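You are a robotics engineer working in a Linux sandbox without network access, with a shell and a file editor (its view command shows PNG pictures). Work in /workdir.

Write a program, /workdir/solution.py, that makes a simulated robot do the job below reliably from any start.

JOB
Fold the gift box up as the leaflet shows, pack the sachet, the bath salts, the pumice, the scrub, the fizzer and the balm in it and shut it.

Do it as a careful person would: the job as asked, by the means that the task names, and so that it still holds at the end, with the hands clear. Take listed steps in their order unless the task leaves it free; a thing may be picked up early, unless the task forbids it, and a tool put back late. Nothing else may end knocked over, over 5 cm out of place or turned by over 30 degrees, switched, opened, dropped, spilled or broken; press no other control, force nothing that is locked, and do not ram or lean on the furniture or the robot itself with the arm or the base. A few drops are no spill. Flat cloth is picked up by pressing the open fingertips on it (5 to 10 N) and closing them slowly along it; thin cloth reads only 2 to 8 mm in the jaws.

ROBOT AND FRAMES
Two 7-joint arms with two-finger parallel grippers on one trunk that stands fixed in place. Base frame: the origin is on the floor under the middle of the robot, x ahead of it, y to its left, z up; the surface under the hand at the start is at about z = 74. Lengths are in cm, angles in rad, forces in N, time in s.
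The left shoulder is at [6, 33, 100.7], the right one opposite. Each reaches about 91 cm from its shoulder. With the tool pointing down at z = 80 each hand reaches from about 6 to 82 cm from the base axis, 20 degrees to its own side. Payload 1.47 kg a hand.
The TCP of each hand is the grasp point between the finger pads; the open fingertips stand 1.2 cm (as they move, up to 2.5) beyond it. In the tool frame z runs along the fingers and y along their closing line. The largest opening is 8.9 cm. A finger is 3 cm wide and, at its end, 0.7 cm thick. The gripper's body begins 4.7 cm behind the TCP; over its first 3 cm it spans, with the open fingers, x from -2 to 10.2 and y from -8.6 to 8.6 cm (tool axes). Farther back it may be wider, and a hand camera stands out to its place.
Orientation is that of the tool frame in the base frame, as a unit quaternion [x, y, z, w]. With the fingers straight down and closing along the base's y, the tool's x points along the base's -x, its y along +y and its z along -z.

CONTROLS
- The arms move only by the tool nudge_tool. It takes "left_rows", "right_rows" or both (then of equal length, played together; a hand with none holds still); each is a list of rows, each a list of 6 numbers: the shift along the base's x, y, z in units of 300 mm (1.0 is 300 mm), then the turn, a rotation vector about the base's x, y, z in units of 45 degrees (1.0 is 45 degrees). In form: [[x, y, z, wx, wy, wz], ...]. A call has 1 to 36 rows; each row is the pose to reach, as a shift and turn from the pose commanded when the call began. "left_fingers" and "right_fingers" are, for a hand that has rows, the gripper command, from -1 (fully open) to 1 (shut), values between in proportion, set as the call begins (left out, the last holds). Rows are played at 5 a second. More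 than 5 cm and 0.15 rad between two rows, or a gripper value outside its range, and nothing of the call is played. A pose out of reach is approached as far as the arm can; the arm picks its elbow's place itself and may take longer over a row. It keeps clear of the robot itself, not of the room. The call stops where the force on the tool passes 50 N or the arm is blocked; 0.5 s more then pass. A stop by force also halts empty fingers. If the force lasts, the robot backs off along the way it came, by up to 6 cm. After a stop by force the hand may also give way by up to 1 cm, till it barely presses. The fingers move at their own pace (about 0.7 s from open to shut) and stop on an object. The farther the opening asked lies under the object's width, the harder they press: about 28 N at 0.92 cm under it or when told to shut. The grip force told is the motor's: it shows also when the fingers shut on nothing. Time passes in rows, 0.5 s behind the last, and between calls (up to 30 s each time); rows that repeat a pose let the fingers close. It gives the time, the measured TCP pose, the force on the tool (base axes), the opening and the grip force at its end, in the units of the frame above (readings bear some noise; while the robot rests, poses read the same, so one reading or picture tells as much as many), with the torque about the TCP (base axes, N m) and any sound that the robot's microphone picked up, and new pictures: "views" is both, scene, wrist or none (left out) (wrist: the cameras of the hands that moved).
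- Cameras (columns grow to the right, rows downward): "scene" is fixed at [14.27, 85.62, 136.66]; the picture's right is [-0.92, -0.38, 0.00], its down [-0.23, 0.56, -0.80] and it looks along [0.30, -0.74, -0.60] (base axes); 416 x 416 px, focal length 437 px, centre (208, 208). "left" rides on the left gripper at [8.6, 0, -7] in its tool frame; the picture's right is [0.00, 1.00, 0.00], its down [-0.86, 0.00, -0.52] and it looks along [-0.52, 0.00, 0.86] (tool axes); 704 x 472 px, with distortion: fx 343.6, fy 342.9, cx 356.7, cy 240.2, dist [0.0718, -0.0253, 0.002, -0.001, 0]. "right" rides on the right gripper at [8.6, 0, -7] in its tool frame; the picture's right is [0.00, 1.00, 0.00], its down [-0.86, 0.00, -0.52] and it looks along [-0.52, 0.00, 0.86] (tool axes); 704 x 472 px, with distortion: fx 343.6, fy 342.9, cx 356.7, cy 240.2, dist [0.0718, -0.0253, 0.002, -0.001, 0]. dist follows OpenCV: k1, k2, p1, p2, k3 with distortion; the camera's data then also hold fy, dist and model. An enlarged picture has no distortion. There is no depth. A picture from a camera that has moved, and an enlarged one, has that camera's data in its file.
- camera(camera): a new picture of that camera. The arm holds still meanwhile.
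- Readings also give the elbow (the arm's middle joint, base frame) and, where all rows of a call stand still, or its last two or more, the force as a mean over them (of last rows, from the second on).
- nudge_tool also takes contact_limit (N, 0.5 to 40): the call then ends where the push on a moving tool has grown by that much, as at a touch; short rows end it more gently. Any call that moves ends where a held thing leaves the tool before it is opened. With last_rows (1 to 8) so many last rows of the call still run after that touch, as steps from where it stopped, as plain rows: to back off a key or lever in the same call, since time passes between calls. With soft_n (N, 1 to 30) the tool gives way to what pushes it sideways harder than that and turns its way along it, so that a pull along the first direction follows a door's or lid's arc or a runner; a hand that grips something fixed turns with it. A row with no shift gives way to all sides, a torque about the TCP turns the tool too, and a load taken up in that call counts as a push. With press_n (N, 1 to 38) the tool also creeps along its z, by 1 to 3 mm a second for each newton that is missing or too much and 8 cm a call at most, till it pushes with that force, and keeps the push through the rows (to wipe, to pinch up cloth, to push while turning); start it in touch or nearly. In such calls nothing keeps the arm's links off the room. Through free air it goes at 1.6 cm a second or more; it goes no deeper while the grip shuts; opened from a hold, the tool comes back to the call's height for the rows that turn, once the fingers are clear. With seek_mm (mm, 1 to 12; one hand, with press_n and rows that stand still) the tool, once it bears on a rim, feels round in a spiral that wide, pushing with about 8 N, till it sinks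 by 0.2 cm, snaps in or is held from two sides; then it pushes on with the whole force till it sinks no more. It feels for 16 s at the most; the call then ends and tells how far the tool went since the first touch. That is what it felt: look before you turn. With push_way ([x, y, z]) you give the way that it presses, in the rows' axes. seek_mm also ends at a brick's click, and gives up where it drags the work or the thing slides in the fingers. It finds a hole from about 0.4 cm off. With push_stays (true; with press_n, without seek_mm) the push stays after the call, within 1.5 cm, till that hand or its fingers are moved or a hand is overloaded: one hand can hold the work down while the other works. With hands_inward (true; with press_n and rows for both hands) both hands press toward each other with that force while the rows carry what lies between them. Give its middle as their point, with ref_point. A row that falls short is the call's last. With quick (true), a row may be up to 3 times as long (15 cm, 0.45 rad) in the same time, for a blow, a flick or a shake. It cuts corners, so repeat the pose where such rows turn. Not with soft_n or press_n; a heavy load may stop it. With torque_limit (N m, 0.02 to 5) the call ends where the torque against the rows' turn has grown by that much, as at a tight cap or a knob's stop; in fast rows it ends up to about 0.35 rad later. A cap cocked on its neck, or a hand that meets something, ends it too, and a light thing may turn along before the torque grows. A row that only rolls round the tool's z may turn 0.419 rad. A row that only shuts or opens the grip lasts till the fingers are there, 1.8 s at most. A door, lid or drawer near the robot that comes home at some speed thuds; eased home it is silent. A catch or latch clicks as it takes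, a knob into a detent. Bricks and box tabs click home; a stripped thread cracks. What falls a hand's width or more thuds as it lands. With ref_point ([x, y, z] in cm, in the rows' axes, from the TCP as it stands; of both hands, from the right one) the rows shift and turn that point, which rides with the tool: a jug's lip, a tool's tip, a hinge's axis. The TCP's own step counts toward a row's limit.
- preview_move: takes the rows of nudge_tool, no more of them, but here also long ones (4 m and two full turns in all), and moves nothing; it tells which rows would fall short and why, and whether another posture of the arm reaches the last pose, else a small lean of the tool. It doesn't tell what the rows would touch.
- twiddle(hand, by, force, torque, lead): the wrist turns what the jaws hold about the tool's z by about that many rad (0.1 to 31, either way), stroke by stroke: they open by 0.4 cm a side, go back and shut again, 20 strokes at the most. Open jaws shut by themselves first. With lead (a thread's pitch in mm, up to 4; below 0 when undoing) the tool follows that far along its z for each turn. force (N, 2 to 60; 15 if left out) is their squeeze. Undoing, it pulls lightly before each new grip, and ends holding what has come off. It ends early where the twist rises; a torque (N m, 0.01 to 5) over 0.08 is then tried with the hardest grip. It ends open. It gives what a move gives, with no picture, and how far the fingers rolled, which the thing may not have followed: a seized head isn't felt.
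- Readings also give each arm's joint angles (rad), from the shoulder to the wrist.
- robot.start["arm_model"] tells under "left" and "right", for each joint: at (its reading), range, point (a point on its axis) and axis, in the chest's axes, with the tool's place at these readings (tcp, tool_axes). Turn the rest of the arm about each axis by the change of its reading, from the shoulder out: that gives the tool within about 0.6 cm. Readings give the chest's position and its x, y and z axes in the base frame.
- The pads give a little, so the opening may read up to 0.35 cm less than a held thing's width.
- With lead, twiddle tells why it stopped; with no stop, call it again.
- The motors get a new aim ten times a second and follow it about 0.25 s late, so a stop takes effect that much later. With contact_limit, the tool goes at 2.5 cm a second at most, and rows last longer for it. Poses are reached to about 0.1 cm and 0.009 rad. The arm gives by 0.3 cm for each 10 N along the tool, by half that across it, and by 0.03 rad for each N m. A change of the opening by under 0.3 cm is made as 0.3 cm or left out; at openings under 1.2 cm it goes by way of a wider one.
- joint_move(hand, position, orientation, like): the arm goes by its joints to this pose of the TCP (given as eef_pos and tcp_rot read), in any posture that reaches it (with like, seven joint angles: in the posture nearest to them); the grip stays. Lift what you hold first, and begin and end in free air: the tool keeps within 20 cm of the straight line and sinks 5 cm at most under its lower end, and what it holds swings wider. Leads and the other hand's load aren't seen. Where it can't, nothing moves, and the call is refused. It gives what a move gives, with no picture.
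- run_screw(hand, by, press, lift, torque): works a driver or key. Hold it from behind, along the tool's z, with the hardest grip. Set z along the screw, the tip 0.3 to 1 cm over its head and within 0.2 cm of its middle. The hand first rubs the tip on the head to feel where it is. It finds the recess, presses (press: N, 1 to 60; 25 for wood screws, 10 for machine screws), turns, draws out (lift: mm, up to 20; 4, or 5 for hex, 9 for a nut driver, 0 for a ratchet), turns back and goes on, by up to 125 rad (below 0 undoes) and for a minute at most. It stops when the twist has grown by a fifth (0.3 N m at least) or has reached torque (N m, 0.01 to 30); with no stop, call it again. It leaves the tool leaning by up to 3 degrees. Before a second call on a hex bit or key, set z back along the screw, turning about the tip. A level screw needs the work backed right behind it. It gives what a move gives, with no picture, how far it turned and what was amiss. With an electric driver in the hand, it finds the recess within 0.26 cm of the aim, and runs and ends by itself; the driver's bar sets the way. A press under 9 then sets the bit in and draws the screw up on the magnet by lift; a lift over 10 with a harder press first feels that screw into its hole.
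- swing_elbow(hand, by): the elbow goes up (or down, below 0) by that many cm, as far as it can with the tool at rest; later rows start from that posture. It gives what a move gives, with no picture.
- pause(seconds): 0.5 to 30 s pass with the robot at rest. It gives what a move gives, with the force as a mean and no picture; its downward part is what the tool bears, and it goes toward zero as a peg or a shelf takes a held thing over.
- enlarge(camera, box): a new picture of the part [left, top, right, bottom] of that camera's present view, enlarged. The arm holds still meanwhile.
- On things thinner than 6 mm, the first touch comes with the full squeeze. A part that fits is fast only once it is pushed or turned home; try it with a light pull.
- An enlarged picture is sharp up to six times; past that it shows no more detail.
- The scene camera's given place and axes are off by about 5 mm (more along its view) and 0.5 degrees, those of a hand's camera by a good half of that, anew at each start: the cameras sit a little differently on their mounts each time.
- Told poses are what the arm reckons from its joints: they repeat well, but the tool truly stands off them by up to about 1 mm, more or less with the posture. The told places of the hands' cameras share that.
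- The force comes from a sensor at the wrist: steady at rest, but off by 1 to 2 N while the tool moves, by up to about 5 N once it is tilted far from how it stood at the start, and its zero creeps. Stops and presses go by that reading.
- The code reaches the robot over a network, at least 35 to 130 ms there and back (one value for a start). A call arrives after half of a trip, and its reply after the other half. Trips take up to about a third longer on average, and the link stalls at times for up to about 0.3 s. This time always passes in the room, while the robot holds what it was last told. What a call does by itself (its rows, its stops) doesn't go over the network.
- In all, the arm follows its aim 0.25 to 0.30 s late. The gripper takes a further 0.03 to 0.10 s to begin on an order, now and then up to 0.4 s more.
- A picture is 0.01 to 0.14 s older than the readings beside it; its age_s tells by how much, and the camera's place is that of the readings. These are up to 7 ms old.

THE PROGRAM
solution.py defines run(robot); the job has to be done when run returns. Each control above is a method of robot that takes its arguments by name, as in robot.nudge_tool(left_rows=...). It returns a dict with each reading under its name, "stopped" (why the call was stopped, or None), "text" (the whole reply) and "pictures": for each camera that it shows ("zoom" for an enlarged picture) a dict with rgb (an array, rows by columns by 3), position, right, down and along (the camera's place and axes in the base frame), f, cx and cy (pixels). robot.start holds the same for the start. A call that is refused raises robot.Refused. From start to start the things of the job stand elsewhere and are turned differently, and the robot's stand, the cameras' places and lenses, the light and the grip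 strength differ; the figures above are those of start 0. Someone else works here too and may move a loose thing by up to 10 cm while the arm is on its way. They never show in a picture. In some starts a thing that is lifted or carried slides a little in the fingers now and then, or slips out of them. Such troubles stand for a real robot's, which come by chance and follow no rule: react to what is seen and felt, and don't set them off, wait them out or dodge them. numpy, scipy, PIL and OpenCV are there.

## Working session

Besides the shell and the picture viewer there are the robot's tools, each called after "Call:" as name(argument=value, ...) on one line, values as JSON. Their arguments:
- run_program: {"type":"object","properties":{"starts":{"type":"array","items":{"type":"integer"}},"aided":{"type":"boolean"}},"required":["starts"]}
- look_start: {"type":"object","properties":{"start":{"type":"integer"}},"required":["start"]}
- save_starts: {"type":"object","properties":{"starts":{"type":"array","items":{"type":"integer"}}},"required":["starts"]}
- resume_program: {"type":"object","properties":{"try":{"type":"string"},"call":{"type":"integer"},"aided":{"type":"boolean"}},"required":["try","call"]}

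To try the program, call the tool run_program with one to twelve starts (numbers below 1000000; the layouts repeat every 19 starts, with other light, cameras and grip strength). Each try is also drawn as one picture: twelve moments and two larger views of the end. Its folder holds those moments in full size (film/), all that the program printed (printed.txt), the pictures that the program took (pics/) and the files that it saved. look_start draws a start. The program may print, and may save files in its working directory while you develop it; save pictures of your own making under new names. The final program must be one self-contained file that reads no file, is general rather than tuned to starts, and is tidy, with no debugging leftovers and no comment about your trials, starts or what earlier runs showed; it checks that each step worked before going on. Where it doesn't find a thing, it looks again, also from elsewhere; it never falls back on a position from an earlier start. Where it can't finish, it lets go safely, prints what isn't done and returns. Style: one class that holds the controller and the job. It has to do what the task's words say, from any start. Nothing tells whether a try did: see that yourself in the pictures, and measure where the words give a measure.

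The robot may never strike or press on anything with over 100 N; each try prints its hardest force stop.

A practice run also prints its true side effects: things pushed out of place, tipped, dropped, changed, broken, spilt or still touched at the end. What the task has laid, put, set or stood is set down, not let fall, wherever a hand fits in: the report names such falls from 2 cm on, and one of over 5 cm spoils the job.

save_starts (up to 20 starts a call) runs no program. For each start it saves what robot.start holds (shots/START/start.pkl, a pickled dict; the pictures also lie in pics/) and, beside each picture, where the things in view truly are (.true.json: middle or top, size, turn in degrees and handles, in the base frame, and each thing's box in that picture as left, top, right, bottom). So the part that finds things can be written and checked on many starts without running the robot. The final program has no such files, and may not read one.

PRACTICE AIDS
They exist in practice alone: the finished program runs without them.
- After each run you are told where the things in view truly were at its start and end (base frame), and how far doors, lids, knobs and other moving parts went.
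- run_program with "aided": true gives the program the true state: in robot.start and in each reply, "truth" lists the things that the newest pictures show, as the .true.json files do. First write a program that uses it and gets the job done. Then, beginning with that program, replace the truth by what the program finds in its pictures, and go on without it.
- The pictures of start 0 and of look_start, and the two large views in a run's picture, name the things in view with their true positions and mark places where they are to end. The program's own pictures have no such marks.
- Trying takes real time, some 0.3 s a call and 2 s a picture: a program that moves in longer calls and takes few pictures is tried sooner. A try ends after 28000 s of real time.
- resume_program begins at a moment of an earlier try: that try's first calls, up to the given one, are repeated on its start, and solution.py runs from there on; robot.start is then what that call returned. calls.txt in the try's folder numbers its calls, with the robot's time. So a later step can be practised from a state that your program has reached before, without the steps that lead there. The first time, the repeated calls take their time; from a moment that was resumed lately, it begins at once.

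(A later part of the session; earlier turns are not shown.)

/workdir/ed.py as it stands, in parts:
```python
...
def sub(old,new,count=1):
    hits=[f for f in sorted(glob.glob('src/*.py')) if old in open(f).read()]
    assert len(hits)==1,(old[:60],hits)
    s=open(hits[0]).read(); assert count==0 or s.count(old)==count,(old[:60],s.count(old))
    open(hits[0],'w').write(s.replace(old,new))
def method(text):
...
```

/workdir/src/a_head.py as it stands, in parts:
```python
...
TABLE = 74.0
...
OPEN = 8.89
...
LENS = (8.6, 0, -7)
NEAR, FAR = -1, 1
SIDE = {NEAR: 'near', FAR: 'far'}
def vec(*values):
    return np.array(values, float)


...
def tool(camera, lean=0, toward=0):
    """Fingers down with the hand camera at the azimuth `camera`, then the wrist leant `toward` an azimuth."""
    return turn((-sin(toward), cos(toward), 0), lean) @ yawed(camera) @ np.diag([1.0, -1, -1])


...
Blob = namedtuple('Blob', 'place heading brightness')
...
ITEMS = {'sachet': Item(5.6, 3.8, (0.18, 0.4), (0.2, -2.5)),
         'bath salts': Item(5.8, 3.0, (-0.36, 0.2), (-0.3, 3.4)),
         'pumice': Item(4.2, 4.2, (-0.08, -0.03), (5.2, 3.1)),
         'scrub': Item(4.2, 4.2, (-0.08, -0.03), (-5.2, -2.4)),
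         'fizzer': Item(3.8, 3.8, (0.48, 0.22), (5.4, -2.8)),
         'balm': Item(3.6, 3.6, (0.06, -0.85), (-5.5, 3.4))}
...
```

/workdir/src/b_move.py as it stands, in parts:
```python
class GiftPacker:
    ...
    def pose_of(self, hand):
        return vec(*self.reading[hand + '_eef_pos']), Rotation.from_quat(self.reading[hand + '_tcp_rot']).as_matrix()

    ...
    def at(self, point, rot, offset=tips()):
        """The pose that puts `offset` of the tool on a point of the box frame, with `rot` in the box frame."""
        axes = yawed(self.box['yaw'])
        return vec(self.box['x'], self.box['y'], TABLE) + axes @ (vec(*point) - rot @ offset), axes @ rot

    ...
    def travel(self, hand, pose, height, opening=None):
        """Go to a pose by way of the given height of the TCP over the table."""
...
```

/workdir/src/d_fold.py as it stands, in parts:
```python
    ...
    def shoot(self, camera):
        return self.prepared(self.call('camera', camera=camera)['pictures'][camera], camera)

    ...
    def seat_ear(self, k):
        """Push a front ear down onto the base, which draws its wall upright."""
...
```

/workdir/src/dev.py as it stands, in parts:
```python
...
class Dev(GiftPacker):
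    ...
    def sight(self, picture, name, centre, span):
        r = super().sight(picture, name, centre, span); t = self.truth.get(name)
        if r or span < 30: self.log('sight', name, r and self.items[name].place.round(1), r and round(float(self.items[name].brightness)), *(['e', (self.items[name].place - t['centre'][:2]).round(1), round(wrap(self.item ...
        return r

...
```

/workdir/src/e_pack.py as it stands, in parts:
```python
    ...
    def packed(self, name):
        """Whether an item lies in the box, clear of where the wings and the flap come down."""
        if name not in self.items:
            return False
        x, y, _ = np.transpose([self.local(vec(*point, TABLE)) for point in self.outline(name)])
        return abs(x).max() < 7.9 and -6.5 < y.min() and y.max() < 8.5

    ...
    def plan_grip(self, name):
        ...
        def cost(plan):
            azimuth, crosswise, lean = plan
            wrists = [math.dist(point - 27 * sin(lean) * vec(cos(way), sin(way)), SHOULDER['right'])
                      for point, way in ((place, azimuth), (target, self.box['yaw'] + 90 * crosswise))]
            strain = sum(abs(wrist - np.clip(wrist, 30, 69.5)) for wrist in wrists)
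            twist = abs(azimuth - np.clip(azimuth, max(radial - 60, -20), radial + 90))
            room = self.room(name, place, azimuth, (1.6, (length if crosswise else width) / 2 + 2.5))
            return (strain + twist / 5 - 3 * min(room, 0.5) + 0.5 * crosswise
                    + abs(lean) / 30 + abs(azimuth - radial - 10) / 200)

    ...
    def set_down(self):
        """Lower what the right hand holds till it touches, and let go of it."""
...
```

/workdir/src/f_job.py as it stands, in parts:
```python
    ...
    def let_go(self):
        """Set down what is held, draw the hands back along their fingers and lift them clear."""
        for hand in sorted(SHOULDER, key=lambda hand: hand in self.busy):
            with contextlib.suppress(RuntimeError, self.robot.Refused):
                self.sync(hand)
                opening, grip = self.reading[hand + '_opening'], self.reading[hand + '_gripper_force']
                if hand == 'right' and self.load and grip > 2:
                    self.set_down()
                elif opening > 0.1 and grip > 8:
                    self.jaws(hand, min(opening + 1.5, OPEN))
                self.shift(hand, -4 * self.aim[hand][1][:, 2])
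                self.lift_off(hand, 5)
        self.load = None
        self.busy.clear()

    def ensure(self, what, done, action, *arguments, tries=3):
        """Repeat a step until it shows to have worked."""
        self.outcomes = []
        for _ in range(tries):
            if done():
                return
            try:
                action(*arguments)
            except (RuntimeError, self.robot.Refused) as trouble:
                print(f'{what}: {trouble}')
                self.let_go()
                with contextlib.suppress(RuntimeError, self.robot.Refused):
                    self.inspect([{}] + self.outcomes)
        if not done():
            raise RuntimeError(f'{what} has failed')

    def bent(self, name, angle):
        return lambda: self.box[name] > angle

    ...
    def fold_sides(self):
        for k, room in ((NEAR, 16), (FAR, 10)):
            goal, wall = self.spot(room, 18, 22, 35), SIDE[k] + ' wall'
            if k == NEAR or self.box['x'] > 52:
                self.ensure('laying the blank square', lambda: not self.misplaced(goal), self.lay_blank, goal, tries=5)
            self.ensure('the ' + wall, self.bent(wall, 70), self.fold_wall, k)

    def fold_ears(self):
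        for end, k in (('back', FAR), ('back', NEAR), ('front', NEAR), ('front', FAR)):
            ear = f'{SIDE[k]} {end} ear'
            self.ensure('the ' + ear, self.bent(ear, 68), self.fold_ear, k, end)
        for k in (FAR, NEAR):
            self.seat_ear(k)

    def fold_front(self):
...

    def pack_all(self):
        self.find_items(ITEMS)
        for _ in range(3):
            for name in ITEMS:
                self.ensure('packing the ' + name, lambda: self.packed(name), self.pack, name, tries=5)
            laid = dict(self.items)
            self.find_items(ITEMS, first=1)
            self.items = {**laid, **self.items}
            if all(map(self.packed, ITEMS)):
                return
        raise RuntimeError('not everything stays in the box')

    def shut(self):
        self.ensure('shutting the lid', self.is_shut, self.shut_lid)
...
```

```bash
cd /workdir && cat src/dev.py build.py final.py multi.py sum.sh ed.py; ls; ls runs 2>/dev/null | tail -20
```

```text
import pickle, time, traceback, base64, zlib, os
np.set_printoptions(precision=2, suppress=True, linewidth=200)
NAMES = {n: 'gift box ' + n.replace('near wall', 'left side').replace('far wall', 'right side').replace('near', 'left').replace('far', 'right').replace('wing', 'lid wing').replace('flap', 'lid flap') for n in PANELS if n != 'base'}
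SHORT = {n: ''.join(w[0] for w in n.split()) + {'flap': 'l', 'near wing': 'g', 'far wing': 'g', 'front wall': 'r'}.get(n, '') for n in NAMES}


class Dev(GiftPacker):
    def __init__(self, robot):
        self.truth = {}; self.n = 0; self.logf = open('log.txt', 'w'); self.looks = 0
        for t in robot.start.get('truth') or []: self.truth[t['name']] = t
        super().__init__(robot)

    def log(self, *a):
        print(f'{self.n} t{self.reading["time_s"]:.0f}', *a, file=self.logf, flush=True)

    def call(self, control, **a):
        r = super().call(control, **a); self.n += 1
        for t in r.get('truth') or []: self.truth[t['name']] = t
        if r.get('stopped'): self.log('STOP', r['stopped'][:110])
        if r.get('heard'): self.log('HEARD', r['heard'])
        if control != 'camera':
            for h in SHOULDER:
                if h + '_rows' in a or a.get('hand') == h or (control == 'pause' and abs(self.force(h)).max() > 1.5):
                    self.log('   .', sys._getframe(2).f_code.co_name, h[0], self.where(h), self.force(h).round(1), self.reading[h + '_opening'], f"g{self.reading[h + '_gripper_force']:.0f}", np.round(self.reading[h + '_joint angles'], 1), *([np.round(self.reading['right_elbow'][1])] if h == 'right' else []))
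        return r

    trace = 0

    def move(self, hand, poses, opening=None, **k):
        if not self.trace or len(poses) < 4: return super().move(hand, poses, opening, **k)
        for i in range(0, len(poses), self.trace):
            super().move(hand, poses[i:i + self.trace], opening, **{**k, 'hold': 1}); o = 'left' if hand == 'right' else 'right'
            self.log('      other', *self.force(o).round(), self.angles(hand) if getattr(self, 'watch', 0) else '')

    def sync(self, hand):
        f = sys._getframe(1)
        if f.f_code.co_name == 'move' and not f.f_locals.get('stopped'): self.log('SHORT', hand, round(self.gap(hand), 2), self.reading[hand + '_joint angles'])
        super().sync(hand)

    def report(self, tag):
        g = self.truth.get('gift box'); b = self.box
        s = f"{tag} {b['x']:.2f} {b['y']:.2f} {b['yaw']:.1f}"
        if g: s += f" e({b['x'] - g['centre'][0]:.1f} {b['y'] - g['centre'][1]:.1f} {b['yaw'] - g['yaw']:.1f})"
        for n, tn in NAMES.items():
            t = self.truth.get(tn, {}).get('now')
            if abs(b[n]) > 2 or abs(t or 0) > 2:
                s += f" {SHORT[n]}{b[n]:.0f}" + (f"/{t:.0f}" if t is not None and abs(t - b[n]) > 2 else '')
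        self.log(s)

    def best_fit(self, pictures, starts, guesses):
        state, share = super().best_fit(pictures, starts, guesses)
        found, shown = self.support(pictures, state)
        keep, self.box = self.box, state
        self.report(f"look{self.looks} {''.join(p['camera'][0] for p in pictures)} {found}/{shown}"); self.box = keep
        pickle.dump(dict(starts=starts, after=state, guesses=guesses, truth=self.truth, reading={k: v for k, v in self.reading.items() if k != 'pictures'},
                         pictures=[{**{k: v for k, v in p.items() if k not in ('green', 'contrast', 'rgb')}} for p in pictures], n=self.n), open(f'look{self.looks:03d}.pkl', 'wb'))
        self.looks += 1
        return state, share

    def map_table(self, pictures):
        super().map_table(pictures); self.report(f'survey edge {self.table_edge}')
        cv2.imwrite('free.png', self.free[::-1, ::-1] * 255)

    def sight(self, picture, name, centre, span):
        r = super().sight(picture, name, centre, span); t = self.truth.get(name)
        if r or span < 30: self.log('sight', name, r and self.items[name].place.round(1), r and round(float(self.items[name].brightness)), *(['e', (self.items[name].place - t['centre'][:2]).round(1), round(wrap(self.items[name].heading - t['yaw'], 180)) * (ITEMS[name].length > 5)] if r and t else []))
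        return r

    def plan_grip(self, name):
        r = super().plan_grip(name); self.log('grip', np.round(r)); return r

    def free_slot(self, *a):
        r = super().free_slot(*a); self.log('slot', np.round(r, 1)); return r

    def tuck_elbow(self):
        n = self.n; e = self.reading['right_elbow']; super().tuck_elbow()
        if self.n > n: self.log('SWING', e, self.reading['right_elbow'])

    def unwind(self, hand, pose):
        self.log('UNWIND', hand); super().unwind(hand, pose)

    def spot(self, *a):
        g = super().spot(*a); self.log('spot', g); return g

    def calibrate(self):
        sup=self.support
        def support(*a):
            r=sup(*a); self.log('cal', r[0], r[1]); return r
        self.support=support
        try: super().calibrate()
        finally: del self.support
        self.report('calibrated'); self.log(vec(*[self.box[h, i] for h in SHOULDER for i in range(6)]))

    def ensure(self, what, *a, **k):
        self.log('==', what); pickle.dump(self.snapshot(), open(f'state{self.n:04d}.pkl', 'wb'))
        return super().ensure(what, *a, **k)

    def say(self, tag, h='right'):
        print(tag, self.where(h), self.force(h).round(1), self.reading[h + '_opening'], self.reading[h + '_gripper_force'], self.reading.get('heard') or '', end=' | ')
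        self.call('camera', camera=h)
        print(' '.join(f"{SHORT[n]}{self.truth[NAMES[n]]['now']:.0f}" for n in getattr(self, 'watch', ()) if NAMES[n] in self.truth), np.round(self.truth['gift box']['centre'][:2], 2) if 'gift box' in self.truth else '')

    def angles(self, h):
        self.call('camera', camera=h); g = self.truth['gift box']
        return ' '.join(f"{SHORT[n]}{self.truth[NAMES[n]]['now']:.0f}" for n in self.watch if NAMES[n] in self.truth) + ' ' + str(self.local(vec(*g['centre']))[:2].round(1))

    def snapshot(self):
        return {k: {n: tuple(b) for n, b in self.items.items()} if k == 'items' else getattr(self, k) for k in ('box', 'busy', 'aim', 'free', 'table_edge', 'n', 'truth', 'clicks', 'items') if hasattr(self, k)}


import sys
def run(robot):
    job = Dev(robot)
    if RESUME: job.__dict__.update(pickle.loads(zlib.decompress(base64.b64decode(RESUME))))
    job.__dict__.setdefault('table_edge', 0)
    job.items = {n: Blob(*b) for n, b in job.items.items()}
    try:
        if exp: exp(job)
        for _, stage in job.stages()[FIRST:LAST]:
            stage()
        print('done', job.n, job.reading['time_s'])
    except Exception:
        tb = traceback.extract_tb(sys.exc_info()[2]); m = ' > '.join(f.name for f in tb) + ' ' + repr(sys.exc_info()[1])[:200]; print(m); job.log(m)
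import sys,base64,zlib,glob,os
# build.py [first last [run state]]
a=sys.argv[1:]
parts=[open(f).read() for f in sorted(glob.glob('src/[a-f]_*.py'))]
first=int(a[0]) if a else 0; last=int(a[1]) if len(a)>1 else 99
res=''
if len(a)>2:
    d=glob.glob(f'runs/{int(a[2]):03d}_*')[0] if '_' not in a[2] else 'runs/'+a[2]
    res=base64.b64encode(zlib.compress(open(f'{d}/state{int(a[3]):04d}.pkl','rb').read())).decode()
open('solution.py','w').write(''.join(parts)+open('src/dev.py').read()+(open(os.environ['X']).read() if 'X' in os.environ else 'exp=None\n')+f'FIRST,LAST={first},{last}\nRESUME={res!r}\n')
compile(open('solution.py').read(),'s','exec')
import glob
s=''.join(open(f).read() for f in sorted(glob.glob('src/[a-f]_*.py')))+'\n\ndef run(robot):\n    GiftPacker(robot).work()\n'
compile(s,'s','exec'); open('solution.py','w').write(s); print(len(s.splitlines()),'lines; long:',[i+1 for i,l in enumerate(s.splitlines()) if len(l)>120])
# multi.py first last rundir:n ... : one build that resumes any of these moments
import sys,base64,zlib,glob,os,re
a=sys.argv[1:]; res={}
for x in a[2:]:
    d,n=x.split(':'); t=float(re.search(r'^%s (\S+) s'%n,open(f'runs/{d}/calls.txt').read(),re.M).group(1))
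    res[t]=base64.b64encode(zlib.compress(open(f'runs/{d}/state{int(n):04d}.pkl','rb').read())).decode()
dev=open('src/dev.py').read().replace("    if RESUME: job","    RESUME=RESUMES[min(RESUMES,key=lambda t:abs(t-robot.start['time_s']))]\n    if RESUME: job")
open('solution.py','w').write(''.join(open(f).read() for f in sorted(glob.glob('src/[a-f]_*.py')))+dev+(open(os.environ['X']).read() if 'X' in os.environ else 'exp=None\n')+f'FIRST,LAST={a[0]},{a[1]}\nRESUMES={res!r}\n')
compile(open('solution.py').read(),'s','exec'); print(list(res))
#!/bin/bash
# sum.sh run : stage lines with the last look before each, and troubles
for d in $(ls -d runs/$1*); do echo "## $d"; grep -v '    \.' $d/log.txt | sed -E 's/ t[0-9]+ / /; s/\[ +/[/g; s/ +/ /g' | awk '/ look/{l=$0; next} / ==| run >/{if(l)print "   ",l; l=""; print; next} /SHORT|STOP|UNWIND/ && !/changed by|held thing/{print substr($0,1,70)}' | sed -E 's/look[0-9]+ [lrs]+ //; s/e\([^)]*\) //' | sed -E "${2:-}" | cut -c1-130; done
import re,glob
def sub(old,new,count=1):
    hits=[f for f in sorted(glob.glob('src/*.py')) if old in open(f).read()]
    assert len(hits)==1,(old[:60],hits)
    s=open(hits[0]).read(); assert count==0 or s.count(old)==count,(old[:60],s.count(old))
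    open(hits[0],'w').write(s.replace(old,new))
def method(text):
    "replace methods of the same name (not in dev.py)"
    for block in re.split(r'\n(?=    def |    @static)',text.strip('\n')):
        name=re.search(r'def (\w+)\(',block).group(1)
        for f in sorted(glob.glob('src/[a-f]_*.py')):
            s=open(f).read(); m=re.search(r'^    def '+name+r'\(.*?(?=^\n    [^ ]|\Z)',s,re.S|re.M)
            if m:
                open(f,'w').write(s[:m.start()]+block.rstrip('\n')+'\n'+s[m.end():]); last=name; break
        else:
            for f in sorted(glob.glob('src/[a-f]_*.py')):
                s=open(f).read(); m=re.search(r'^    def '+last+r'\(.*?(?=^\n    [^ ]|\Z)',s,re.S|re.M)
                if m: open(f,'w').write(s[:m.end()].rstrip('\n')+'\n\n'+block.rstrip('\n')+'\n'+s[m.end():]); last=name; break
def drop(name):
    for f in sorted(glob.glob('src/[a-f]_*.py')):
        s=open(f).read(); m=re.search(r'^    def '+name+r'\(.*?(?=^\n    [^ ]|\Z)\n?',s,re.S|re.M)
        if m: open(f,'w').write(s[:m.start()]+s[m.end():]); return
    raise KeyError(name)
an.sh
build.py
e.py
e1.py
e2.py
e3.py
e4.py
e5.py
e6.py
e7.py
e8.py
e9.py
ed.py
final.py
fl.sh
last.sh
lg.sh
lib.py
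ll.sh
mont.py
multi.py
off.py
ops.py
p.py
pics
runs
sh.py
shots
solution.py
src
start0
sum.sh
t1.py
t2.py
t3.py
t4.py
t5.py
t6.py
t7.py
t8.py
t9.py
te.py
tr.sh
v
v.png
vis.py
vt.py
x.py
077_start190
078_start190
079_start190
080_start209
080_start210
080_start212
080_start214
080_start217
080_start223
081_start210
082_start209
083_start210
084_start209
085_start210
086_start228
086_start230
086_start232
086_start234
086_start236
086_start242
```

```bash
cd /workdir && for d in runs/086_* runs/080_*; do echo "## $d"; grep -v '    \.' $d/log.txt | awk '/== the far front ear/{f=1} /== the front wall/{f=0} f' | grep look | tail -3 | sed -E 's/look[0-9]+ //; s/e\([^)]*\) //' | cut -c1-130; done
```

```text
## runs/086_start228
272 t423 r 144/178 37.48 19.35 -2.5 nw82 nfe87 nbe86 fw79 ffe84 fbe84
284 t441 r 191/227 37.49 19.35 -2.6 nw83 nfe87 nbe86 fw87 ffe83 fbe84
296 t456 r 195/234 37.53 19.34 -2.7 nw91 nfe86 nbe86 fw87 ffe83 fbe84
## runs/086_start230
202 t345 r 126/169 51.27 15.90 3.9 nw85 nfe86 nbe86 fw79 ffe84 fbe85
213 t359 r 171/214 51.28 15.85 3.9 nw85 nfe87 nbe86 fw86 ffe84 fbe85
223 t372 r 173/219 51.30 15.75 3.9 nw93 nfe86 nbe86 fw86 ffe84 fbe85
## runs/086_start232
233 t395 r 147/182 50.43 15.08 -0.8 nw82 nfe86 nbe85 fw80 ffe84 fbe86
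244 t409 r 191/230 50.42 15.05 -0.8 nw83 nfe86 nbe85 fw87 ffe84 fbe86
254 t423 r 183/226 50.45 15.05 -0.8 nw90 nfe85 nbe85 fw87 ffe84 fbe86
## runs/086_start234
271 t447 r 148/226 52.35 18.90 -3.4 nw85 nfe85 nbe85 fw80 ffe84 fbe86
282 t463 r 194/235 52.33 18.87 -3.4 nw85 nfe85 nbe85 fw86 ffe83 fbe86
292 t477 r 197/244 52.36 18.86 -3.5 nw92 nfe84 nbe85 fw86 ffe83 fbe86
## runs/086_start236
260 t422 r 155/205 57.61 21.14 -1.8 nw83 nfe85 nbe86 fw80 ffe83 fbe83
271 t437 r 198/246 57.63 21.11 -2.0 nw83 nfe85 nbe86 fw86 ffe82 fbe83
281 t450 r 202/252 57.65 21.10 -2.1 nw91 nfe84 nbe86 fw86 ffe81 fbe83
## runs/086_start242
232 t375 r 147/203 39.10 20.52 -1.4 nw86 nfe87 nbe87 fw80 ffe83 fbe84
242 t390 r 191/226 39.13 20.49 -1.5 nw86 nfe86 nbe87 fw87 ffe82 fbe84
252 t402 r 194/233 39.12 20.50 -1.5 nw92 nfe85 nbe87 fw87 ffe81 fbe84
## runs/080_start209
232 t380 r 154/190 37.08 20.23 -1.8 nw84 nfe86 nbe85 fw80 ffe85 fbe86
243 t395 r 201/238 37.05 20.23 -1.8 nw85 nfe86 nbe85 fw87 ffe83 fbe86
253 t408 r 201/243 37.07 20.21 -1.8 nw92 nfe85 nbe85 fw87 ffe82 fbe86
## runs/080_start210
294 t496 r 123/187 64.66 20.94 -1.4 nw80 nfe86 nbe87 fw82/79 ffe84 fbe83
305 t512 r 139/200 64.72 20.93 -1.5 nw81 nfe85 nbe87 fw89 ffe83 fbe83
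315 t525 r 136/204 64.73 20.91 -1.4 nw89 nfe85 nbe87 fw89 ffe83 fbe83
## runs/080_start212
230 t391 r 144/205 55.35 24.38 -3.0 nw83 nfe87 nbe86 fw80 ffe84 fbe85
241 t406 r 192/235 55.34 24.37 -3.0 nw84 nfe87 nbe86 fw86 ffe83 fbe85
251 t421 r 194/242 55.40 24.36 -3.1 nw93 nfe86 nbe86 fw86 ffe82 fbe85
## runs/080_start214
231 t402 r 136/176 44.33 19.48 4.7 nw84 nfe87 nbe86 fw80 ffe84 fbe84
242 t418 r 178/217 44.36 19.50 4.6 nw84 nfe87 nbe86 fw87 ffe83 fbe84
252 t433 r 181/225 44.38 19.50 4.6 nw92 nfe87 nbe86 fw87 ffe83 fbe84
## runs/080_start217
## runs/080_start223
231 t373 r 150/205 40.23 22.87 -1.4 nw84 nfe86 nbe86 fw81 ffe83 fbe85
241 t388 r 198/233 40.22 22.84 -1.4 nw84 nfe86 nbe86 fw86 ffe83 fbe85
251 t400 r 190/232 40.24 22.87 -1.5 nw93 nfe86 nbe86 fw86 ffe82 fbe85
```

```bash
cd /workdir && cat > p.py <<'EOF'
from ed import *
sub('''        for k in (FAR, NEAR):
            self.seat_ear(k)
''','''        for k, upright in ((FAR, 83.5), (NEAR, 86.5)):
            wall = SIDE[k] + ' wall'
            self.ensure(f'righting the {wall}', self.bent(wall, upright), self.seat_ear, k)
''')
sub("self.ensure('the ' + wall, self.bent(wall, 70), self.fold_wall, k)","self.ensure('the ' + wall, self.bent(wall, 70), self.fold_wall, k)")
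sub("def ensure(self, what, done, action, *arguments, tries=3):","def ensure(self, what, done, action, *arguments, tries=5):")
sub("self.lay_blank, goal, tries=5)","self.lay_blank, goal)")
sub('''            strain = sum(abs(wrist - np.clip(wrist, 30, 69.5)) for wrist in wrists)
''','''            strain = sum(max(30 - wrist, 3 * (wrist - 69), 0) for wrist in wrists)
''')
method('''
    def find_items(self, names):
        """Look round from one place after another till two sightings of each item agree; gives those left unsure."""
        x, y = self.box['x'], self.box['y']
        table = [(x + 4, -14, 42), (x + 14, -16, 36), (x - 8, -18, 34), (x, -2, 30)]
        box = [(x - 2, y - 4, 30), (x + 4, y - 8, 27)]
        for view in box + table if any(map(self.packed, names)) else table[:2] + box + table[2:]:
            rot = tool(15, np.clip(view[0] - 25, 10, 33), 195)
            self.travel('right', (vec(*view) + (0, 0, TABLE) - rot @ LENS, rot), 20, OPEN)
            picture, before = self.shoot('right'), dict(self.items)
            names = [name for name in names if not self.sight(picture, name, view, 30) or name not in before
                     or math.dist(before[name].place, self.items[name].place) > 1.5]
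            if not names:
                break
        return names
''')
method('''
    def pack_all(self):
        """Pack item by item, and again whatever a last look shows for sure to lie elsewhere."""
        self.ensure('finding the items', lambda: self.items, self.find_items, ITEMS)
        for _ in range(3):
            for name in ITEMS:
                self.ensure('packing the ' + name, lambda: self.packed(name), self.pack, name, tries=8)
            laid = dict(self.items)
            self.items.update({name: laid[name] for name in self.find_items(ITEMS)})
            if all(map(self.packed, ITEMS)):
                return
        raise RuntimeError('not everything stays in the box')
''')
sub('''        self.set_down()
        self.items[name] = Blob(self.at((x, y, 0), tool(0))[0][:2], self.box['yaw'], 0)
''','''        place, rot = self.pose_of('right')
        self.set_down()
        self.items[name] = Blob((place + rot @ offset)[:2], self.box['yaw'], 0)
''')
EOF
python3 p.py && python3 final.py && grep -n "find_items" src/*.py
```

```text
1336 lines; long: []
src/e_pack.py:66:    def find_items(self, names):
src/e_pack.py:135:                self.find_items([name])
src/f_job.py:83:        self.ensure('finding the items', lambda: self.items, self.find_items, ITEMS)
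src/f_job.py:88:            self.items.update({name: laid[name] for name in self.find_items(ITEMS)})
```

```bash
cd /workdir && python3 build.py
```

```text
(no output)
```

Call:
run_program(starts=[248,254,255,257,258,263], aided=true)

```text
start 248: the program ran to its end; ended at 1934 s after 1544 calls; force stops 0; side effects: none; picture: runs/087_start248/film.png
truly, at the start (base frame, cm): gift box middle [67.9, 23.4, 74.1], turned 38.0 degrees; sachet middle [58.6, -13.4, 75.6], turned 65.0 degrees; gift box inside top [67.8, 23.6, 74.3], turned 38.0 degrees; bath salts middle [78.1, -14.5, 75.7], turned 56.0 degrees; pumice middle [66.2, -17.9, 75.5], turned 61.0 degrees; scrub middle [74.0, -22.0, 75.6], turned 53.0 degrees; fizzer middle [62.8, -5.8, 75.6], turned 61.0 degrees; balm middle [70.5, -10.2, 75.4], turned 71.0 degrees; pink toiletry tray middle [68.3, -14.0, 74.6], turned 61.0 degrees; gift box left back ear middle [51.9, 24.2, 74.1], turned to 0.0 degrees (shut 90.0, open 0.0); gift box left side middle [58.4, 16.0, 74.1], turned to 0.0 degrees (shut 90.0, open 0.0); gift box left lid wing middle [46.2, 33.0, 74.1], turned to 0.0 degrees (shut 90.0, open 0.0); gift box left front ear middle [65.1, 7.5, 74.1], turned to -0.0 degrees (shut 90.0, open 0.0)
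truly, at the end (base frame, cm): gift box middle [58.2, 13.0, 74.1], turned 0.0 degrees; sachet middle [58.3, 10.7, 75.3], turned 0.0 degrees; gift box inside top [58.2, 13.2, 74.3], turned 0.0 degrees; bath salts middle [57.9, 16.6, 75.4], turned 0.0 degrees; pumice middle [63.2, 16.3, 75.2], turned 37.0 degrees; scrub middle [53.1, 10.8, 75.3], turned 35.0 degrees; fizzer middle [63.5, 10.4, 75.3], turned 26.0 degrees; balm middle [61.0, -3.5, 76.4], turned 48.0 degrees; gift box lid flap middle [58.2, 34.9, 89.9], turned to 54.6 degrees (shut 90.0, open 0.0); gift box wall top middle [58.2, 5.2, 79.0], turned to 80.6 degrees (shut 90.0, open 0.0); gift box right front ear middle [65.0, 5.2, 76.6], turned to 89.6 degrees (shut 90.0, open 0.0); gift box front wall middle [58.2, 4.8, 76.6], turned to 89.5 degrees (shut 90.0, open 0.0); gift box inner wall middle [58.2, 5.5, 76.7], turned to 98.5 degrees (shut 90.0, open 0.0); pink toiletry tray middle [68.3, -14.0, 74.6], turned 61.0 degrees; gift box lid middle [58.2, 30.4, 82.2], turned to 22.9 degrees (shut 90.0, open 0.0); gift box right lid wing middle [67.0, 29.2, 83.6], turned to 101.4 degrees (shut 90.0, open 0.0)
truly, parts that move: gift box left back ear turns from 90 (shut) to 0 (open) degrees: 0 at the start, -49.6 to 144.3 on the way, 84.8 at the end; gift box left side turns from 90 (shut) to 0 (open) degrees: 0 at the start, 0 to 152 on the way, 90.1 at the end; gift box left lid wing turns from 90 (shut) to 0 (open) degrees: 0 at the start, 0 to 172 on the way, 101.1 at the end; gift box left front ear turns from 90 (shut) to 0 (open) degrees: -0 at the start, -49.7 to 148.8 on the way, 89.6 at the end; gift box right back ear turns from 90 (shut) to 0 (open) degrees: 0 at the start, -26.5 to 145.7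 on the way, 85.4 at the end; gift box right lid wing turns from 90 (shut) to 0 (open) degrees: 0 at the start, 0 to 172 on the way, 101.4 at the end; gift box back wall turns from 90 (shut) to 0 (open) degrees: -0 at the start, -0 to 26.8 on the way, 26.8 at the end; gift box lid turns from 90 (shut) to 0 (open) degrees: -0 at the start, -0 to 52.7 on the way, 22.9 at the end
packing the balm: the jaws have missed it
packing the balm: stopped in row 6 (right hand): the held thing left the tool; the commanded pose is now the measured one
packing the balm: it does not keep its place
packing the balm: it does not keep its place
packing the balm: it does not keep its place
packing the balm: it does not keep its place
packing the balm: it does not keep its place
packing the balm: it does not keep its place
run > pack_all > ensure > ensure RuntimeError('packing the balm has failed')

start 254: the program ran to its end; ended at 393 s after 267 calls; force stops 0; side effects: none; picture: runs/087_start254/film.png
truly, at the start (base frame, cm): gift box middle [42.4, 7.2, 74.1], turned -6.0 degrees; sachet middle [46.4, -22.9, 75.6], turned 9.0 degrees; gift box inside top [42.4, 7.3, 74.3], turned -6.0 degrees; bath salts middle [56.4, -39.7, 75.7], turned 0.0 degrees; pumice middle [47.0, -31.7, 75.5], turned 5.0 degrees; scrub middle [47.8, -40.4, 75.6], turned -3.0 degrees; fizzer middle [55.1, -22.1, 75.6], turned 5.0 degrees; balm middle [55.7, -30.9, 75.4], turned 15.0 degrees; gift box front wall middle [41.3, -3.4, 74.1], turned to -0.0 degrees (shut 90.0, open 0.0); gift box right side middle [54.4, 6.0, 74.1], turned to 0.0 degrees (shut 90.0, open 0.0); gift box wall top middle [41.0, -6.1, 74.1], turned to -0.0 degrees (shut 90.0, open 0.0); gift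 box right front ear middle [53.3, -4.7, 74.1], turned to -0.0 degrees (shut 90.0, open 0.0); gift box inner wall middle [40.8, -8.8, 74.1], turned to 0.0 degrees (shut 90.0, open 0.0); gift box back wall middle [43.4, 17.7, 74.1], turned to -0.0 degrees (shut 90.0, open 0.0); gift box leaflet middle [70.1, 10.2, 87.3], turned -98.0 degrees; gift box right back ear middle [55.4, 16.4, 74.1], turned to 0.0 degrees (shut 90.0, open 0.0)
truly, at the end (base frame, cm): gift box middle [42.6, 14.3, 74.2], turned -5.0 degrees; sachet middle [46.4, -22.9, 75.6], turned 9.0 degrees; gift box inside top [42.6, 14.5, 74.3], turned -5.0 degrees; fizzer middle [55.1, -22.1, 75.6], turned 5.0 degrees; gift box right front ear middle [53.7, 2.5, 74.2], turned to 0.0 degrees (shut 90.0, open 0.0); gift box inner wall middle [41.2, -1.6, 74.2], turned to -0.0 degrees (shut 90.0, open 0.0); gift box back wall middle [43.6, 24.9, 74.2], turned to 0.0 degrees (shut 90.0, open 0.0); gift box wall top middle [41.4, 1.1, 74.2], turned to 0.1 degrees (shut 90.0, open 0.0); gift box front wall middle [41.7, 3.8, 74.2], turned to 0.0 degrees (shut 90.0, open 0.0); gift box lid middle [44.4, 34.9, 74.2], turned to -0.0 degrees (shut 90.0, open 0.0); gift box left back ear middle [31.6, 25.9, 74.2], turned to 0.3 degrees (shut 90.0, open 0.0); gift box left lid wing middle [33.5, 36.1, 74.2], turned to 0.1 degrees (shut 90.0, open 0.0); gift box right back ear middle [55.5, 23.7, 74.2], turned to 0.1 degrees (shut 90.0, open 0.0); gift box leaflet middle [70.1, 10.2, 87.3], turned -98.0 degrees; gift box right side middle [54.6, 13.2, 74.2], turned to 0.0 degrees (shut 90.0, open 0.0); gift box left side middle [30.6, 15.4, 74.2], turned to 0.0 degrees (shut 90.0, open 0.0)
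truly, parts that move: gift box front wall turns from 90 (shut) to 0 (open) degrees: -0 at the start, -0 to 0.1 on the way, 0 at the end; gift box right side turns from 90 (shut) to 0 (open) degrees: 0 at the start, 0 to 0 on the way, 0 at the end; gift box wall top turns from 90 (shut) to 0 (open) degrees: -0 at the start, -0 to 0.1 on the way, 0.1 at the end; gift box right front ear turns from 90 (shut) to 0 (open) degrees: -0 at the start, -0 to -0 on the way, 0 at the end; gift box inner wall turns from 90 (shut) to 0 (open) degrees: 0 at the start, 0 to 0 on the way, -0 at the end; gift box back wall turns from 90 (shut) to 0 (open) degrees: -0 at the start, -0 to -0 on the way, 0 at the end; gift box right back ear turns from 90 (shut) to 0 (open) degrees: 0 at the start, 0 to 0.1 on the way, 0.1 at the end; gift box lid turns from 90 (shut) to 0 (open) degrees: 0 at the start, 0 to 0 on the way, -0 at the end
the near wall: the edge of the near wall slipped off the pad
the near wall: the edge of the near wall slipped off the pad
the near wall: the edge of the near wall slipped off the pad
the near wall: the edge of the near wall slipped off the pad
the near wall: the edge of the near wall slipped off the pad
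run > fold_sides > ensure > ensure RuntimeError('the near wall has failed')

start 255: the program ran to its end; ended at 1028 s after 630 calls; force stops 0; side effects: none; picture: runs/087_start255/film.png
truly, at the start (base frame, cm): gift box middle [66.1, 29.2, 74.1], turned -4.0 degrees; sachet middle [68.0, -24.9, 75.6], turned 172.0 degrees; gift box inside top [66.2, 29.4, 74.3], turned -4.0 degrees; bath salts middle [63.3, -5.9, 75.7], turned 163.0 degrees; pumice middle [70.0, -16.3, 75.5], turned 168.0 degrees; scrub middle [71.7, -7.7, 75.6], turned 160.0 degrees; fizzer middle [59.5, -23.1, 75.6], turned 168.0 degrees; balm middle [61.4, -14.5, 75.4], turned 178.0 degrees; pink toiletry tray middle [65.7, -15.4, 74.6], turned 168.0 degrees; gift box left front ear middle [53.3, 19.4, 74.1], turned to -0.0 degrees (shut 90.0, open 0.0); gift box left side middle [54.1, 30.1, 74.1], turned to 0.0 degrees (shut 90.0, open 0.0); gift box inner wall middle [65.0, 13.2, 74.1], turned to -0.0 degrees (shut 90.0, open 0.0); gift box wall top middle [65.2, 15.9, 74.1], turned to -0.0 degrees (shut 90.0, open 0.0); gift box front wall middle [65.4, 18.6, 74.1], turned to -0.0 degrees (shut 90.0, open 0.0)
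truly, at the end (base frame, cm): gift box middle [59.4, 13.9, 74.1], turned -1.0 degrees; gift box inside top [59.4, 14.1, 74.3], turned -1.0 degrees; gift box wall top middle [59.3, 6.1, 79.0], turned to 83.2 degrees (shut 90.0, open 0.0); gift box right front ear middle [66.1, 6.0, 76.6], turned to 89.6 degrees (shut 90.0, open 0.0); gift box front wall middle [59.3, 5.7, 76.6], turned to 89.5 degrees (shut 90.0, open 0.0); gift box inner wall middle [59.3, 6.4, 76.7], turned to 97.3 degrees (shut 90.0, open 0.0); gift box lid flap middle [59.3, 6.8, 76.9], turned to 87.7 degrees (shut 90.0, open 0.0); pink toiletry tray middle [65.7, -15.4, 74.6], turned 168.0 degrees; gift box lid middle [59.4, 14.5, 78.9], turned to 90.9 degrees (shut 90.0, open 0.0); gift box right lid wing middle [68.3, 14.1, 77.1], turned to 101.1 degrees (shut 90.0, open 0.0); gift box right side middle [69.1, 13.8, 76.6], turned to 89.2 degrees (shut 90.0, open 0.0); gift box left lid wing middle [50.6, 14.3, 77.1], turned to 101.0 degrees (shut 90.0, open 0.0); gift box left side middle [49.7, 14.0, 76.6], turned to 89.2 degrees (shut 90.0, open 0.0); gift box right back ear middle [66.5, 21.7, 76.6], turned to 89.5 degrees (shut 90.0, open 0.0); gift box back wall middle [59.5, 22.1, 76.6], turned to 89.5 degrees (shut 90.0, open 0.0); gift box leaflet middle [100.2, 20.2, 87.3], turned -83.0 degrees
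truly, parts that move: gift box left front ear turns from 90 (shut) to 0 (open) degrees: -0 at the start, -42 to 152.3 on the way, 89.6 at the end; gift box left side turns from 90 (shut) to 0 (open) degrees: 0 at the start, 0 to 150 on the way, 89.2 at the end; gift box inner wall turns from 90 (shut) to 0 (open) degrees: -0 at the start, -0 to 108.3 on the way, 97.3 at the end; gift box wall top turns from 90 (shut) to 0 (open) degrees: -0 at the start, -0 to 98.2 on the way, 83.2 at the end; gift box front wall turns from 90 (shut) to 0 (open) degrees: -0 at the start, -0 to 90.9 on the way, 89.5 at the end; gift box lid turns from 90 (shut) to 0 (open) degrees: 0 at the start, 0 to 90.9 on the way, 90.9 at the end; gift box back wall turns from 90 (shut) to 0 (open) degrees: -0 at the start, -0 to 90.6 on the way, 89.5 at the end; gift box left lid wing turns from 90 (shut) to 0 (open) degrees: 0 at the start, 0 to 172 on the way, 101 at the end
done 630 1028.0

start 257: the program ran to its end; ended at 1220 s after 786 calls; force stops 0; side effects: none; picture: runs/087_start257/film.png
truly, at the start (base frame, cm): gift box middle [52.0, 16.9, 74.1], turned 32.0 degrees; sachet middle [59.1, -27.0, 75.6], turned -140.0 degrees; gift box inside top [51.9, 17.0, 74.3], turned 32.0 degrees; bath salts middle [41.9, -17.8, 75.7], turned -149.0 degrees; pumice middle [54.1, -19.8, 75.5], turned -144.0 degrees; scrub middle [48.8, -12.7, 75.6], turned -152.0 degrees; fizzer middle [52.1, -32.1, 75.6], turned -144.0 degrees; balm middle [47.0, -25.0, 75.4], turned -134.0 degrees; gift box left side middle [41.7, 10.6, 74.1], turned to 0.0 degrees (shut 90.0, open 0.0); gift box left front ear middle [47.3, 1.4, 74.1], turned to -0.0 degrees (shut 90.0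, open 0.0); gift box front wall middle [57.5, 7.9, 74.1], turned to -0.0 degrees (shut 90.0, open 0.0); gift box wall top middle [58.9, 5.6, 74.1], turned to -0.0 degrees (shut 90.0, open 0.0); gift box left back ear middle [36.2, 19.5, 74.1], turned to 0.0 degrees (shut 90.0, open 0.0); gift box inner wall middle [60.3, 3.3, 74.1], turned to -0.0 degrees (shut 90.0, open 0.0); gift box back wall middle [46.4, 25.9, 74.1], turned to -0.0 degrees (shut 90.0, open 0.0); gift box right side middle [62.2, 23.2, 74.1], turned to 0.0 degrees (shut 90.0, open 0.0)
truly, at the end (base frame, cm): gift box middle [43.1, 18.3, 74.1], turned -1.0 degrees; gift box inside top [43.1, 18.5, 74.3], turned -1.0 degrees; gift box wall top middle [43.0, 10.5, 79.0], turned to 82.4 degrees (shut 90.0, open 0.0); gift box right front ear middle [49.8, 10.4, 76.6], turned to 89.6 degrees (shut 90.0, open 0.0); gift box front wall middle [43.0, 10.2, 76.6], turned to 89.5 degrees (shut 90.0, open 0.0); gift box lid flap middle [43.0, 11.2, 77.0], turned to 87.0 degrees (shut 90.0, open 0.0); gift box inner wall middle [43.0, 10.8, 76.7], turned to 98.0 degrees (shut 90.0, open 0.0); gift box lid middle [43.1, 19.0, 78.9], turned to 91.5 degrees (shut 90.0, open 0.0); gift box right lid wing middle [52.0, 18.5, 77.1], turned to 100.8 degrees (shut 90.0, open 0.0); gift box right side middle [52.8, 18.2, 76.6], turned to 89.2 degrees (shut 90.0, open 0.0); gift box left lid wing middle [34.3, 18.8, 77.1], turned to 102.2 degrees (shut 90.0, open 0.0); pink toiletry tray middle [50.5, -22.4, 74.6], turned -144.0 degrees; gift box left side middle [33.5, 18.5, 76.6], turned to 90.0 degrees (shut 90.0, open 0.0); gift box right back ear middle [50.2, 26.1, 76.6], turned to 89.5 degrees (shut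 90.0, open 0.0); gift box back wall middle [43.2, 26.6, 76.6], turned to 88.6 degrees (shut 90.0, open 0.0); gift box leaflet middle [80.1, 20.6, 87.3], turned -78.0 degrees
truly, parts that move: gift box left side turns from 90 (shut) to 0 (open) degrees: 0 at the start, 0 to 155.8 on the way, 90 at the end; gift box left front ear turns from 90 (shut) to 0 (open) degrees: -0 at the start, -62.5 to 146.2 on the way, 89.6 at the end; gift box front wall turns from 90 (shut) to 0 (open) degrees: -0 at the start, -0 to 90.5 on the way, 89.5 at the end; gift box wall top turns from 90 (shut) to 0 (open) degrees: -0 at the start, -0 to 98.3 on the way, 82.4 at the end; gift box left back ear turns from 90 (shut) to 0 (open) degrees: 0 at the start, -62.4 to 146.7 on the way, 89.5 at the end; gift box inner wall turns from 90 (shut) to 0 (open) degrees: -0 at the start, -0 to 110 on the way, 98 at the end; gift box back wall turns from 90 (shut) to 0 (open) degrees: -0 at the start, -0 to 90.6 on the way, 88.6 at the end; gift box right side turns from 90 (shut) to 0 (open) degrees: 0 at the start, 0 to 146.5 on the way, 89.2 at the end
packing the fizzer: a finger has landed on something
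done 786 1220.0

start 258: the program ran to its end; ended at 998 s after 645 calls; force stops 0; side effects: none; picture: runs/087_start258/film.png
truly, at the start (base frame, cm): gift box middle [38.5, 17.1, 74.1], turned 4.0 degrees; sachet middle [57.0, -16.2, 75.6], turned -91.0 degrees; gift box inside top [38.5, 17.2, 74.3], turned 4.0 degrees; bath salts middle [38.7, -23.1, 75.7], turned -100.0 degrees; pumice middle [48.2, -15.2, 75.5], turned -95.0 degrees; scrub middle [39.5, -14.5, 75.6], turned -103.0 degrees; fizzer middle [56.2, -24.8, 75.6], turned -95.0 degrees; balm middle [47.4, -24.0, 75.4], turned -85.0 degrees; gift box right front ear middle [51.2, 7.1, 74.1], turned to -0.0 degrees (shut 90.0, open 0.0); gift box front wall middle [39.2, 6.5, 74.1], turned to -0.0 degrees (shut 90.0, open 0.0); gift box wall top middle [39.4, 3.8, 74.1], turned to -0.0 degrees (shut 90.0, open 0.0); gift box leaflet middle [65.5, 15.9, 87.3], turned -98.0 degrees; gift box right side middle [50.5, 17.9, 74.1], turned to 0.0 degrees (shut 90.0, open 0.0); gift box inner wall middle [39.5, 1.1, 74.1], turned to 0.0 degrees (shut 90.0, open 0.0); pink toiletry tray middle [47.8, -19.6, 74.6], turned -95.0 degrees; gift box left front ear middle [27.2, 5.6, 74.1], turned to -0.0 degrees (shut 90.0, open 0.0)
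truly, at the end (base frame, cm): gift box middle [38.1, 19.6, 74.1], turned 0.0 degrees; gift box inside top [38.1, 19.8, 74.3], turned 0.0 degrees; gift box wall top middle [38.1, 11.8, 79.0], turned to 81.1 degrees (shut 90.0, open 0.0); gift box right front ear middle [44.9, 11.8, 76.6], turned to 89.6 degrees (shut 90.0, open 0.0); gift box front wall middle [38.1, 11.4, 76.6], turned to 89.5 degrees (shut 90.0, open 0.0); gift box lid flap middle [38.1, 12.5, 77.0], turned to 87.7 degrees (shut 90.0, open 0.0); gift box inner wall middle [38.1, 12.1, 76.7], turned to 98.6 degrees (shut 90.0, open 0.0); gift box lid middle [38.1, 20.2, 79.0], turned to 91.5 degrees (shut 90.0, open 0.0); gift box right lid wing middle [46.9, 20.0, 77.1], turned to 101.2 degrees (shut 90.0, open 0.0); gift box right side middle [47.8, 19.7, 76.6], turned to 89.1 degrees (shut 90.0, open 0.0); gift box leaflet middle [65.5, 15.9, 87.3], turned -98.0 degrees; pink toiletry tray middle [47.8, -19.6, 74.6], turned -95.0 degrees; gift box left lid wing middle [29.3, 19.9, 77.1], turned to 101.1 degrees (shut 90.0, open 0.0); gift box left side middle [28.4, 19.6, 76.6], turned to 90.0 degrees (shut 90.0, open 0.0); gift box right back ear middle [45.1, 27.5, 76.6], turned to 89.5 degrees (shut 90.0, open 0.0); gift box back wall middle [38.1, 27.8, 76.6], turned to 88.4 degrees (shut 90.0, open 0.0)
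truly, parts that move: gift box right front ear turns from 90 (shut) to 0 (open) degrees: -0 at the start, -27.9 to 144.3 on the way, 89.6 at the end; gift box front wall turns from 90 (shut) to 0 (open) degrees: -0 at the start, -0 to 90.5 on the way, 89.5 at the end; gift box wall top turns from 90 (shut) to 0 (open) degrees: -0 at the start, -0 to 98 on the way, 81.1 at the end; gift box right side turns from 90 (shut) to 0 (open) degrees: 0 at the start, 0 to 146.6 on the way, 89.1 at the end; gift box inner wall turns from 90 (shut) to 0 (open) degrees: 0 at the start, 0 to 109.9 on the way, 98.6 at the end; gift box left front ear turns from 90 (shut) to 0 (open) degrees: -0 at the start, -65 to 147.7 on the way, 89.6 at the end; gift box lid turns from 90 (shut) to 0 (open) degrees: 0 at the start, 0 to 91.5 on the way, 91.5 at the end; gift box back wall turns from 90 (shut) to 0 (open) degrees: -0 at the start, -0.7 to 90.6 on the way, 88.4 at the end
packing the bath salts: a finger has landed on something
done 645 997.8

start 263: the program ran to its end; ended at 1322 s after 775 calls; force stops 0; side effects: none; picture: runs/087_start263/film.png
truly, at the start (base frame, cm): gift box middle [58.4, 28.8, 74.1], turned 4.0 degrees; sachet middle [58.5, -5.7, 75.6], turned 6.0 degrees; gift box inside top [58.4, 29.0, 74.3], turned 4.0 degrees; bath salts middle [67.6, -23.0, 75.7], turned -3.0 degrees; pumice middle [58.6, -14.5, 75.5], turned 2.0 degrees; scrub middle [59.0, -23.3, 75.6], turned -6.0 degrees; fizzer middle [67.2, -5.4, 75.6], turned 2.0 degrees; balm middle [67.4, -14.2, 75.4], turned 12.0 degrees; gift box left side middle [46.4, 28.0, 74.1], turned to 0.0 degrees (shut 90.0, open 0.0); gift box left front ear middle [47.2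, 17.2, 74.1], turned to -0.0 degrees (shut 90.0, open 0.0); pink toiletry tray middle [63.0, -14.3, 74.6], turned 2.0 degrees; gift box left back ear middle [45.7, 38.5, 74.1], turned to 0.0 degrees (shut 90.0, open 0.0); gift box front wall middle [59.2, 18.3, 74.1], turned to -0.0 degrees (shut 90.0, open 0.0); gift box wall top middle [59.4, 15.6, 74.1], turned to -0.0 degrees (shut 90.0, open 0.0); gift box inner wall middle [59.6, 12.9, 74.1], turned to 0.0 degrees (shut 90.0, open 0.0); gift box back wall middle [57.7, 39.4, 74.1], turned to -0.0 degrees (shut 90.0, open 0.0)
truly, at the end (base frame, cm): gift box middle [49.1, 17.3, 74.1], turned -2.0 degrees; gift box inside top [49.1, 17.4, 74.3], turned -2.0 degrees; gift box wall top middle [48.9, 9.4, 79.0], turned to 81.8 degrees (shut 90.0, open 0.0); gift box right front ear middle [55.7, 9.2, 76.6], turned to 89.6 degrees (shut 90.0, open 0.0); gift box front wall middle [48.9, 9.1, 76.6], turned to 89.5 degrees (shut 90.0, open 0.0); gift box inner wall middle [48.9, 9.7, 76.7], turned to 98.4 degrees (shut 90.0, open 0.0); gift box lid flap middle [48.9, 10.2, 76.9], turned to 85.5 degrees (shut 90.0, open 0.0); pink toiletry tray middle [63.0, -14.3, 74.6], turned 2.0 degrees; gift box lid middle [49.1, 18.0, 78.9], turned to 92.9 degrees (shut 90.0, open 0.0); gift box right lid wing middle [58.0, 17.4, 77.1], turned to 101.1 degrees (shut 90.0, open 0.0); gift box right side middle [58.8, 17.0, 76.6], turned to 89.3 degrees (shut 90.0, open 0.0); gift box left lid wing middle [40.3, 17.9, 77.1], turned to 101.1 degrees (shut 90.0, open 0.0); gift box left side middle [39.5, 17.5, 76.6], turned to 91.1 degrees (shut 90.0, open 0.0); gift box right back ear middle [56.3, 24.9, 76.6], turned to 89.4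 degrees (shut 90.0, open 0.0); gift box back wall middle [49.3, 25.5, 76.6], turned to 87.4 degrees (shut 90.0, open 0.0); gift box leaflet middle [85.6, 20.6, 87.3], turned -94.0 degrees
truly, parts that move: gift box left side turns from 90 (shut) to 0 (open) degrees: 0 at the start, 0 to 154.5 on the way, 91.1 at the end; gift box left front ear turns from 90 (shut) to 0 (open) degrees: -0 at the start, -58.3 to 155.2 on the way, 89.6 at the end; gift box left back ear turns from 90 (shut) to 0 (open) degrees: 0 at the start, -58.2 to 147.3 on the way, 89.5 at the end; gift box front wall turns from 90 (shut) to 0 (open) degrees: -0 at the start, -0 to 90.7 on the way, 89.5 at the end; gift box wall top turns from 90 (shut) to 0 (open) degrees: -0 at the start, -0 to 98.5 on the way, 81.8 at the end; gift box inner wall turns from 90 (shut) to 0 (open) degrees: 0 at the start, 0 to 109.7 on the way, 98.4 at the end; gift box back wall turns from 90 (shut) to 0 (open) degrees: -0 at the start, -0 to 90.6 on the way, 87.4 at the end; gift box lid turns from 90 (shut) to 0 (open) degrees: 0 at the start, 0 to 93 on the way, 92.9 at the end
run > shut > ensure > ensure RuntimeError('shutting the lid has failed')
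```

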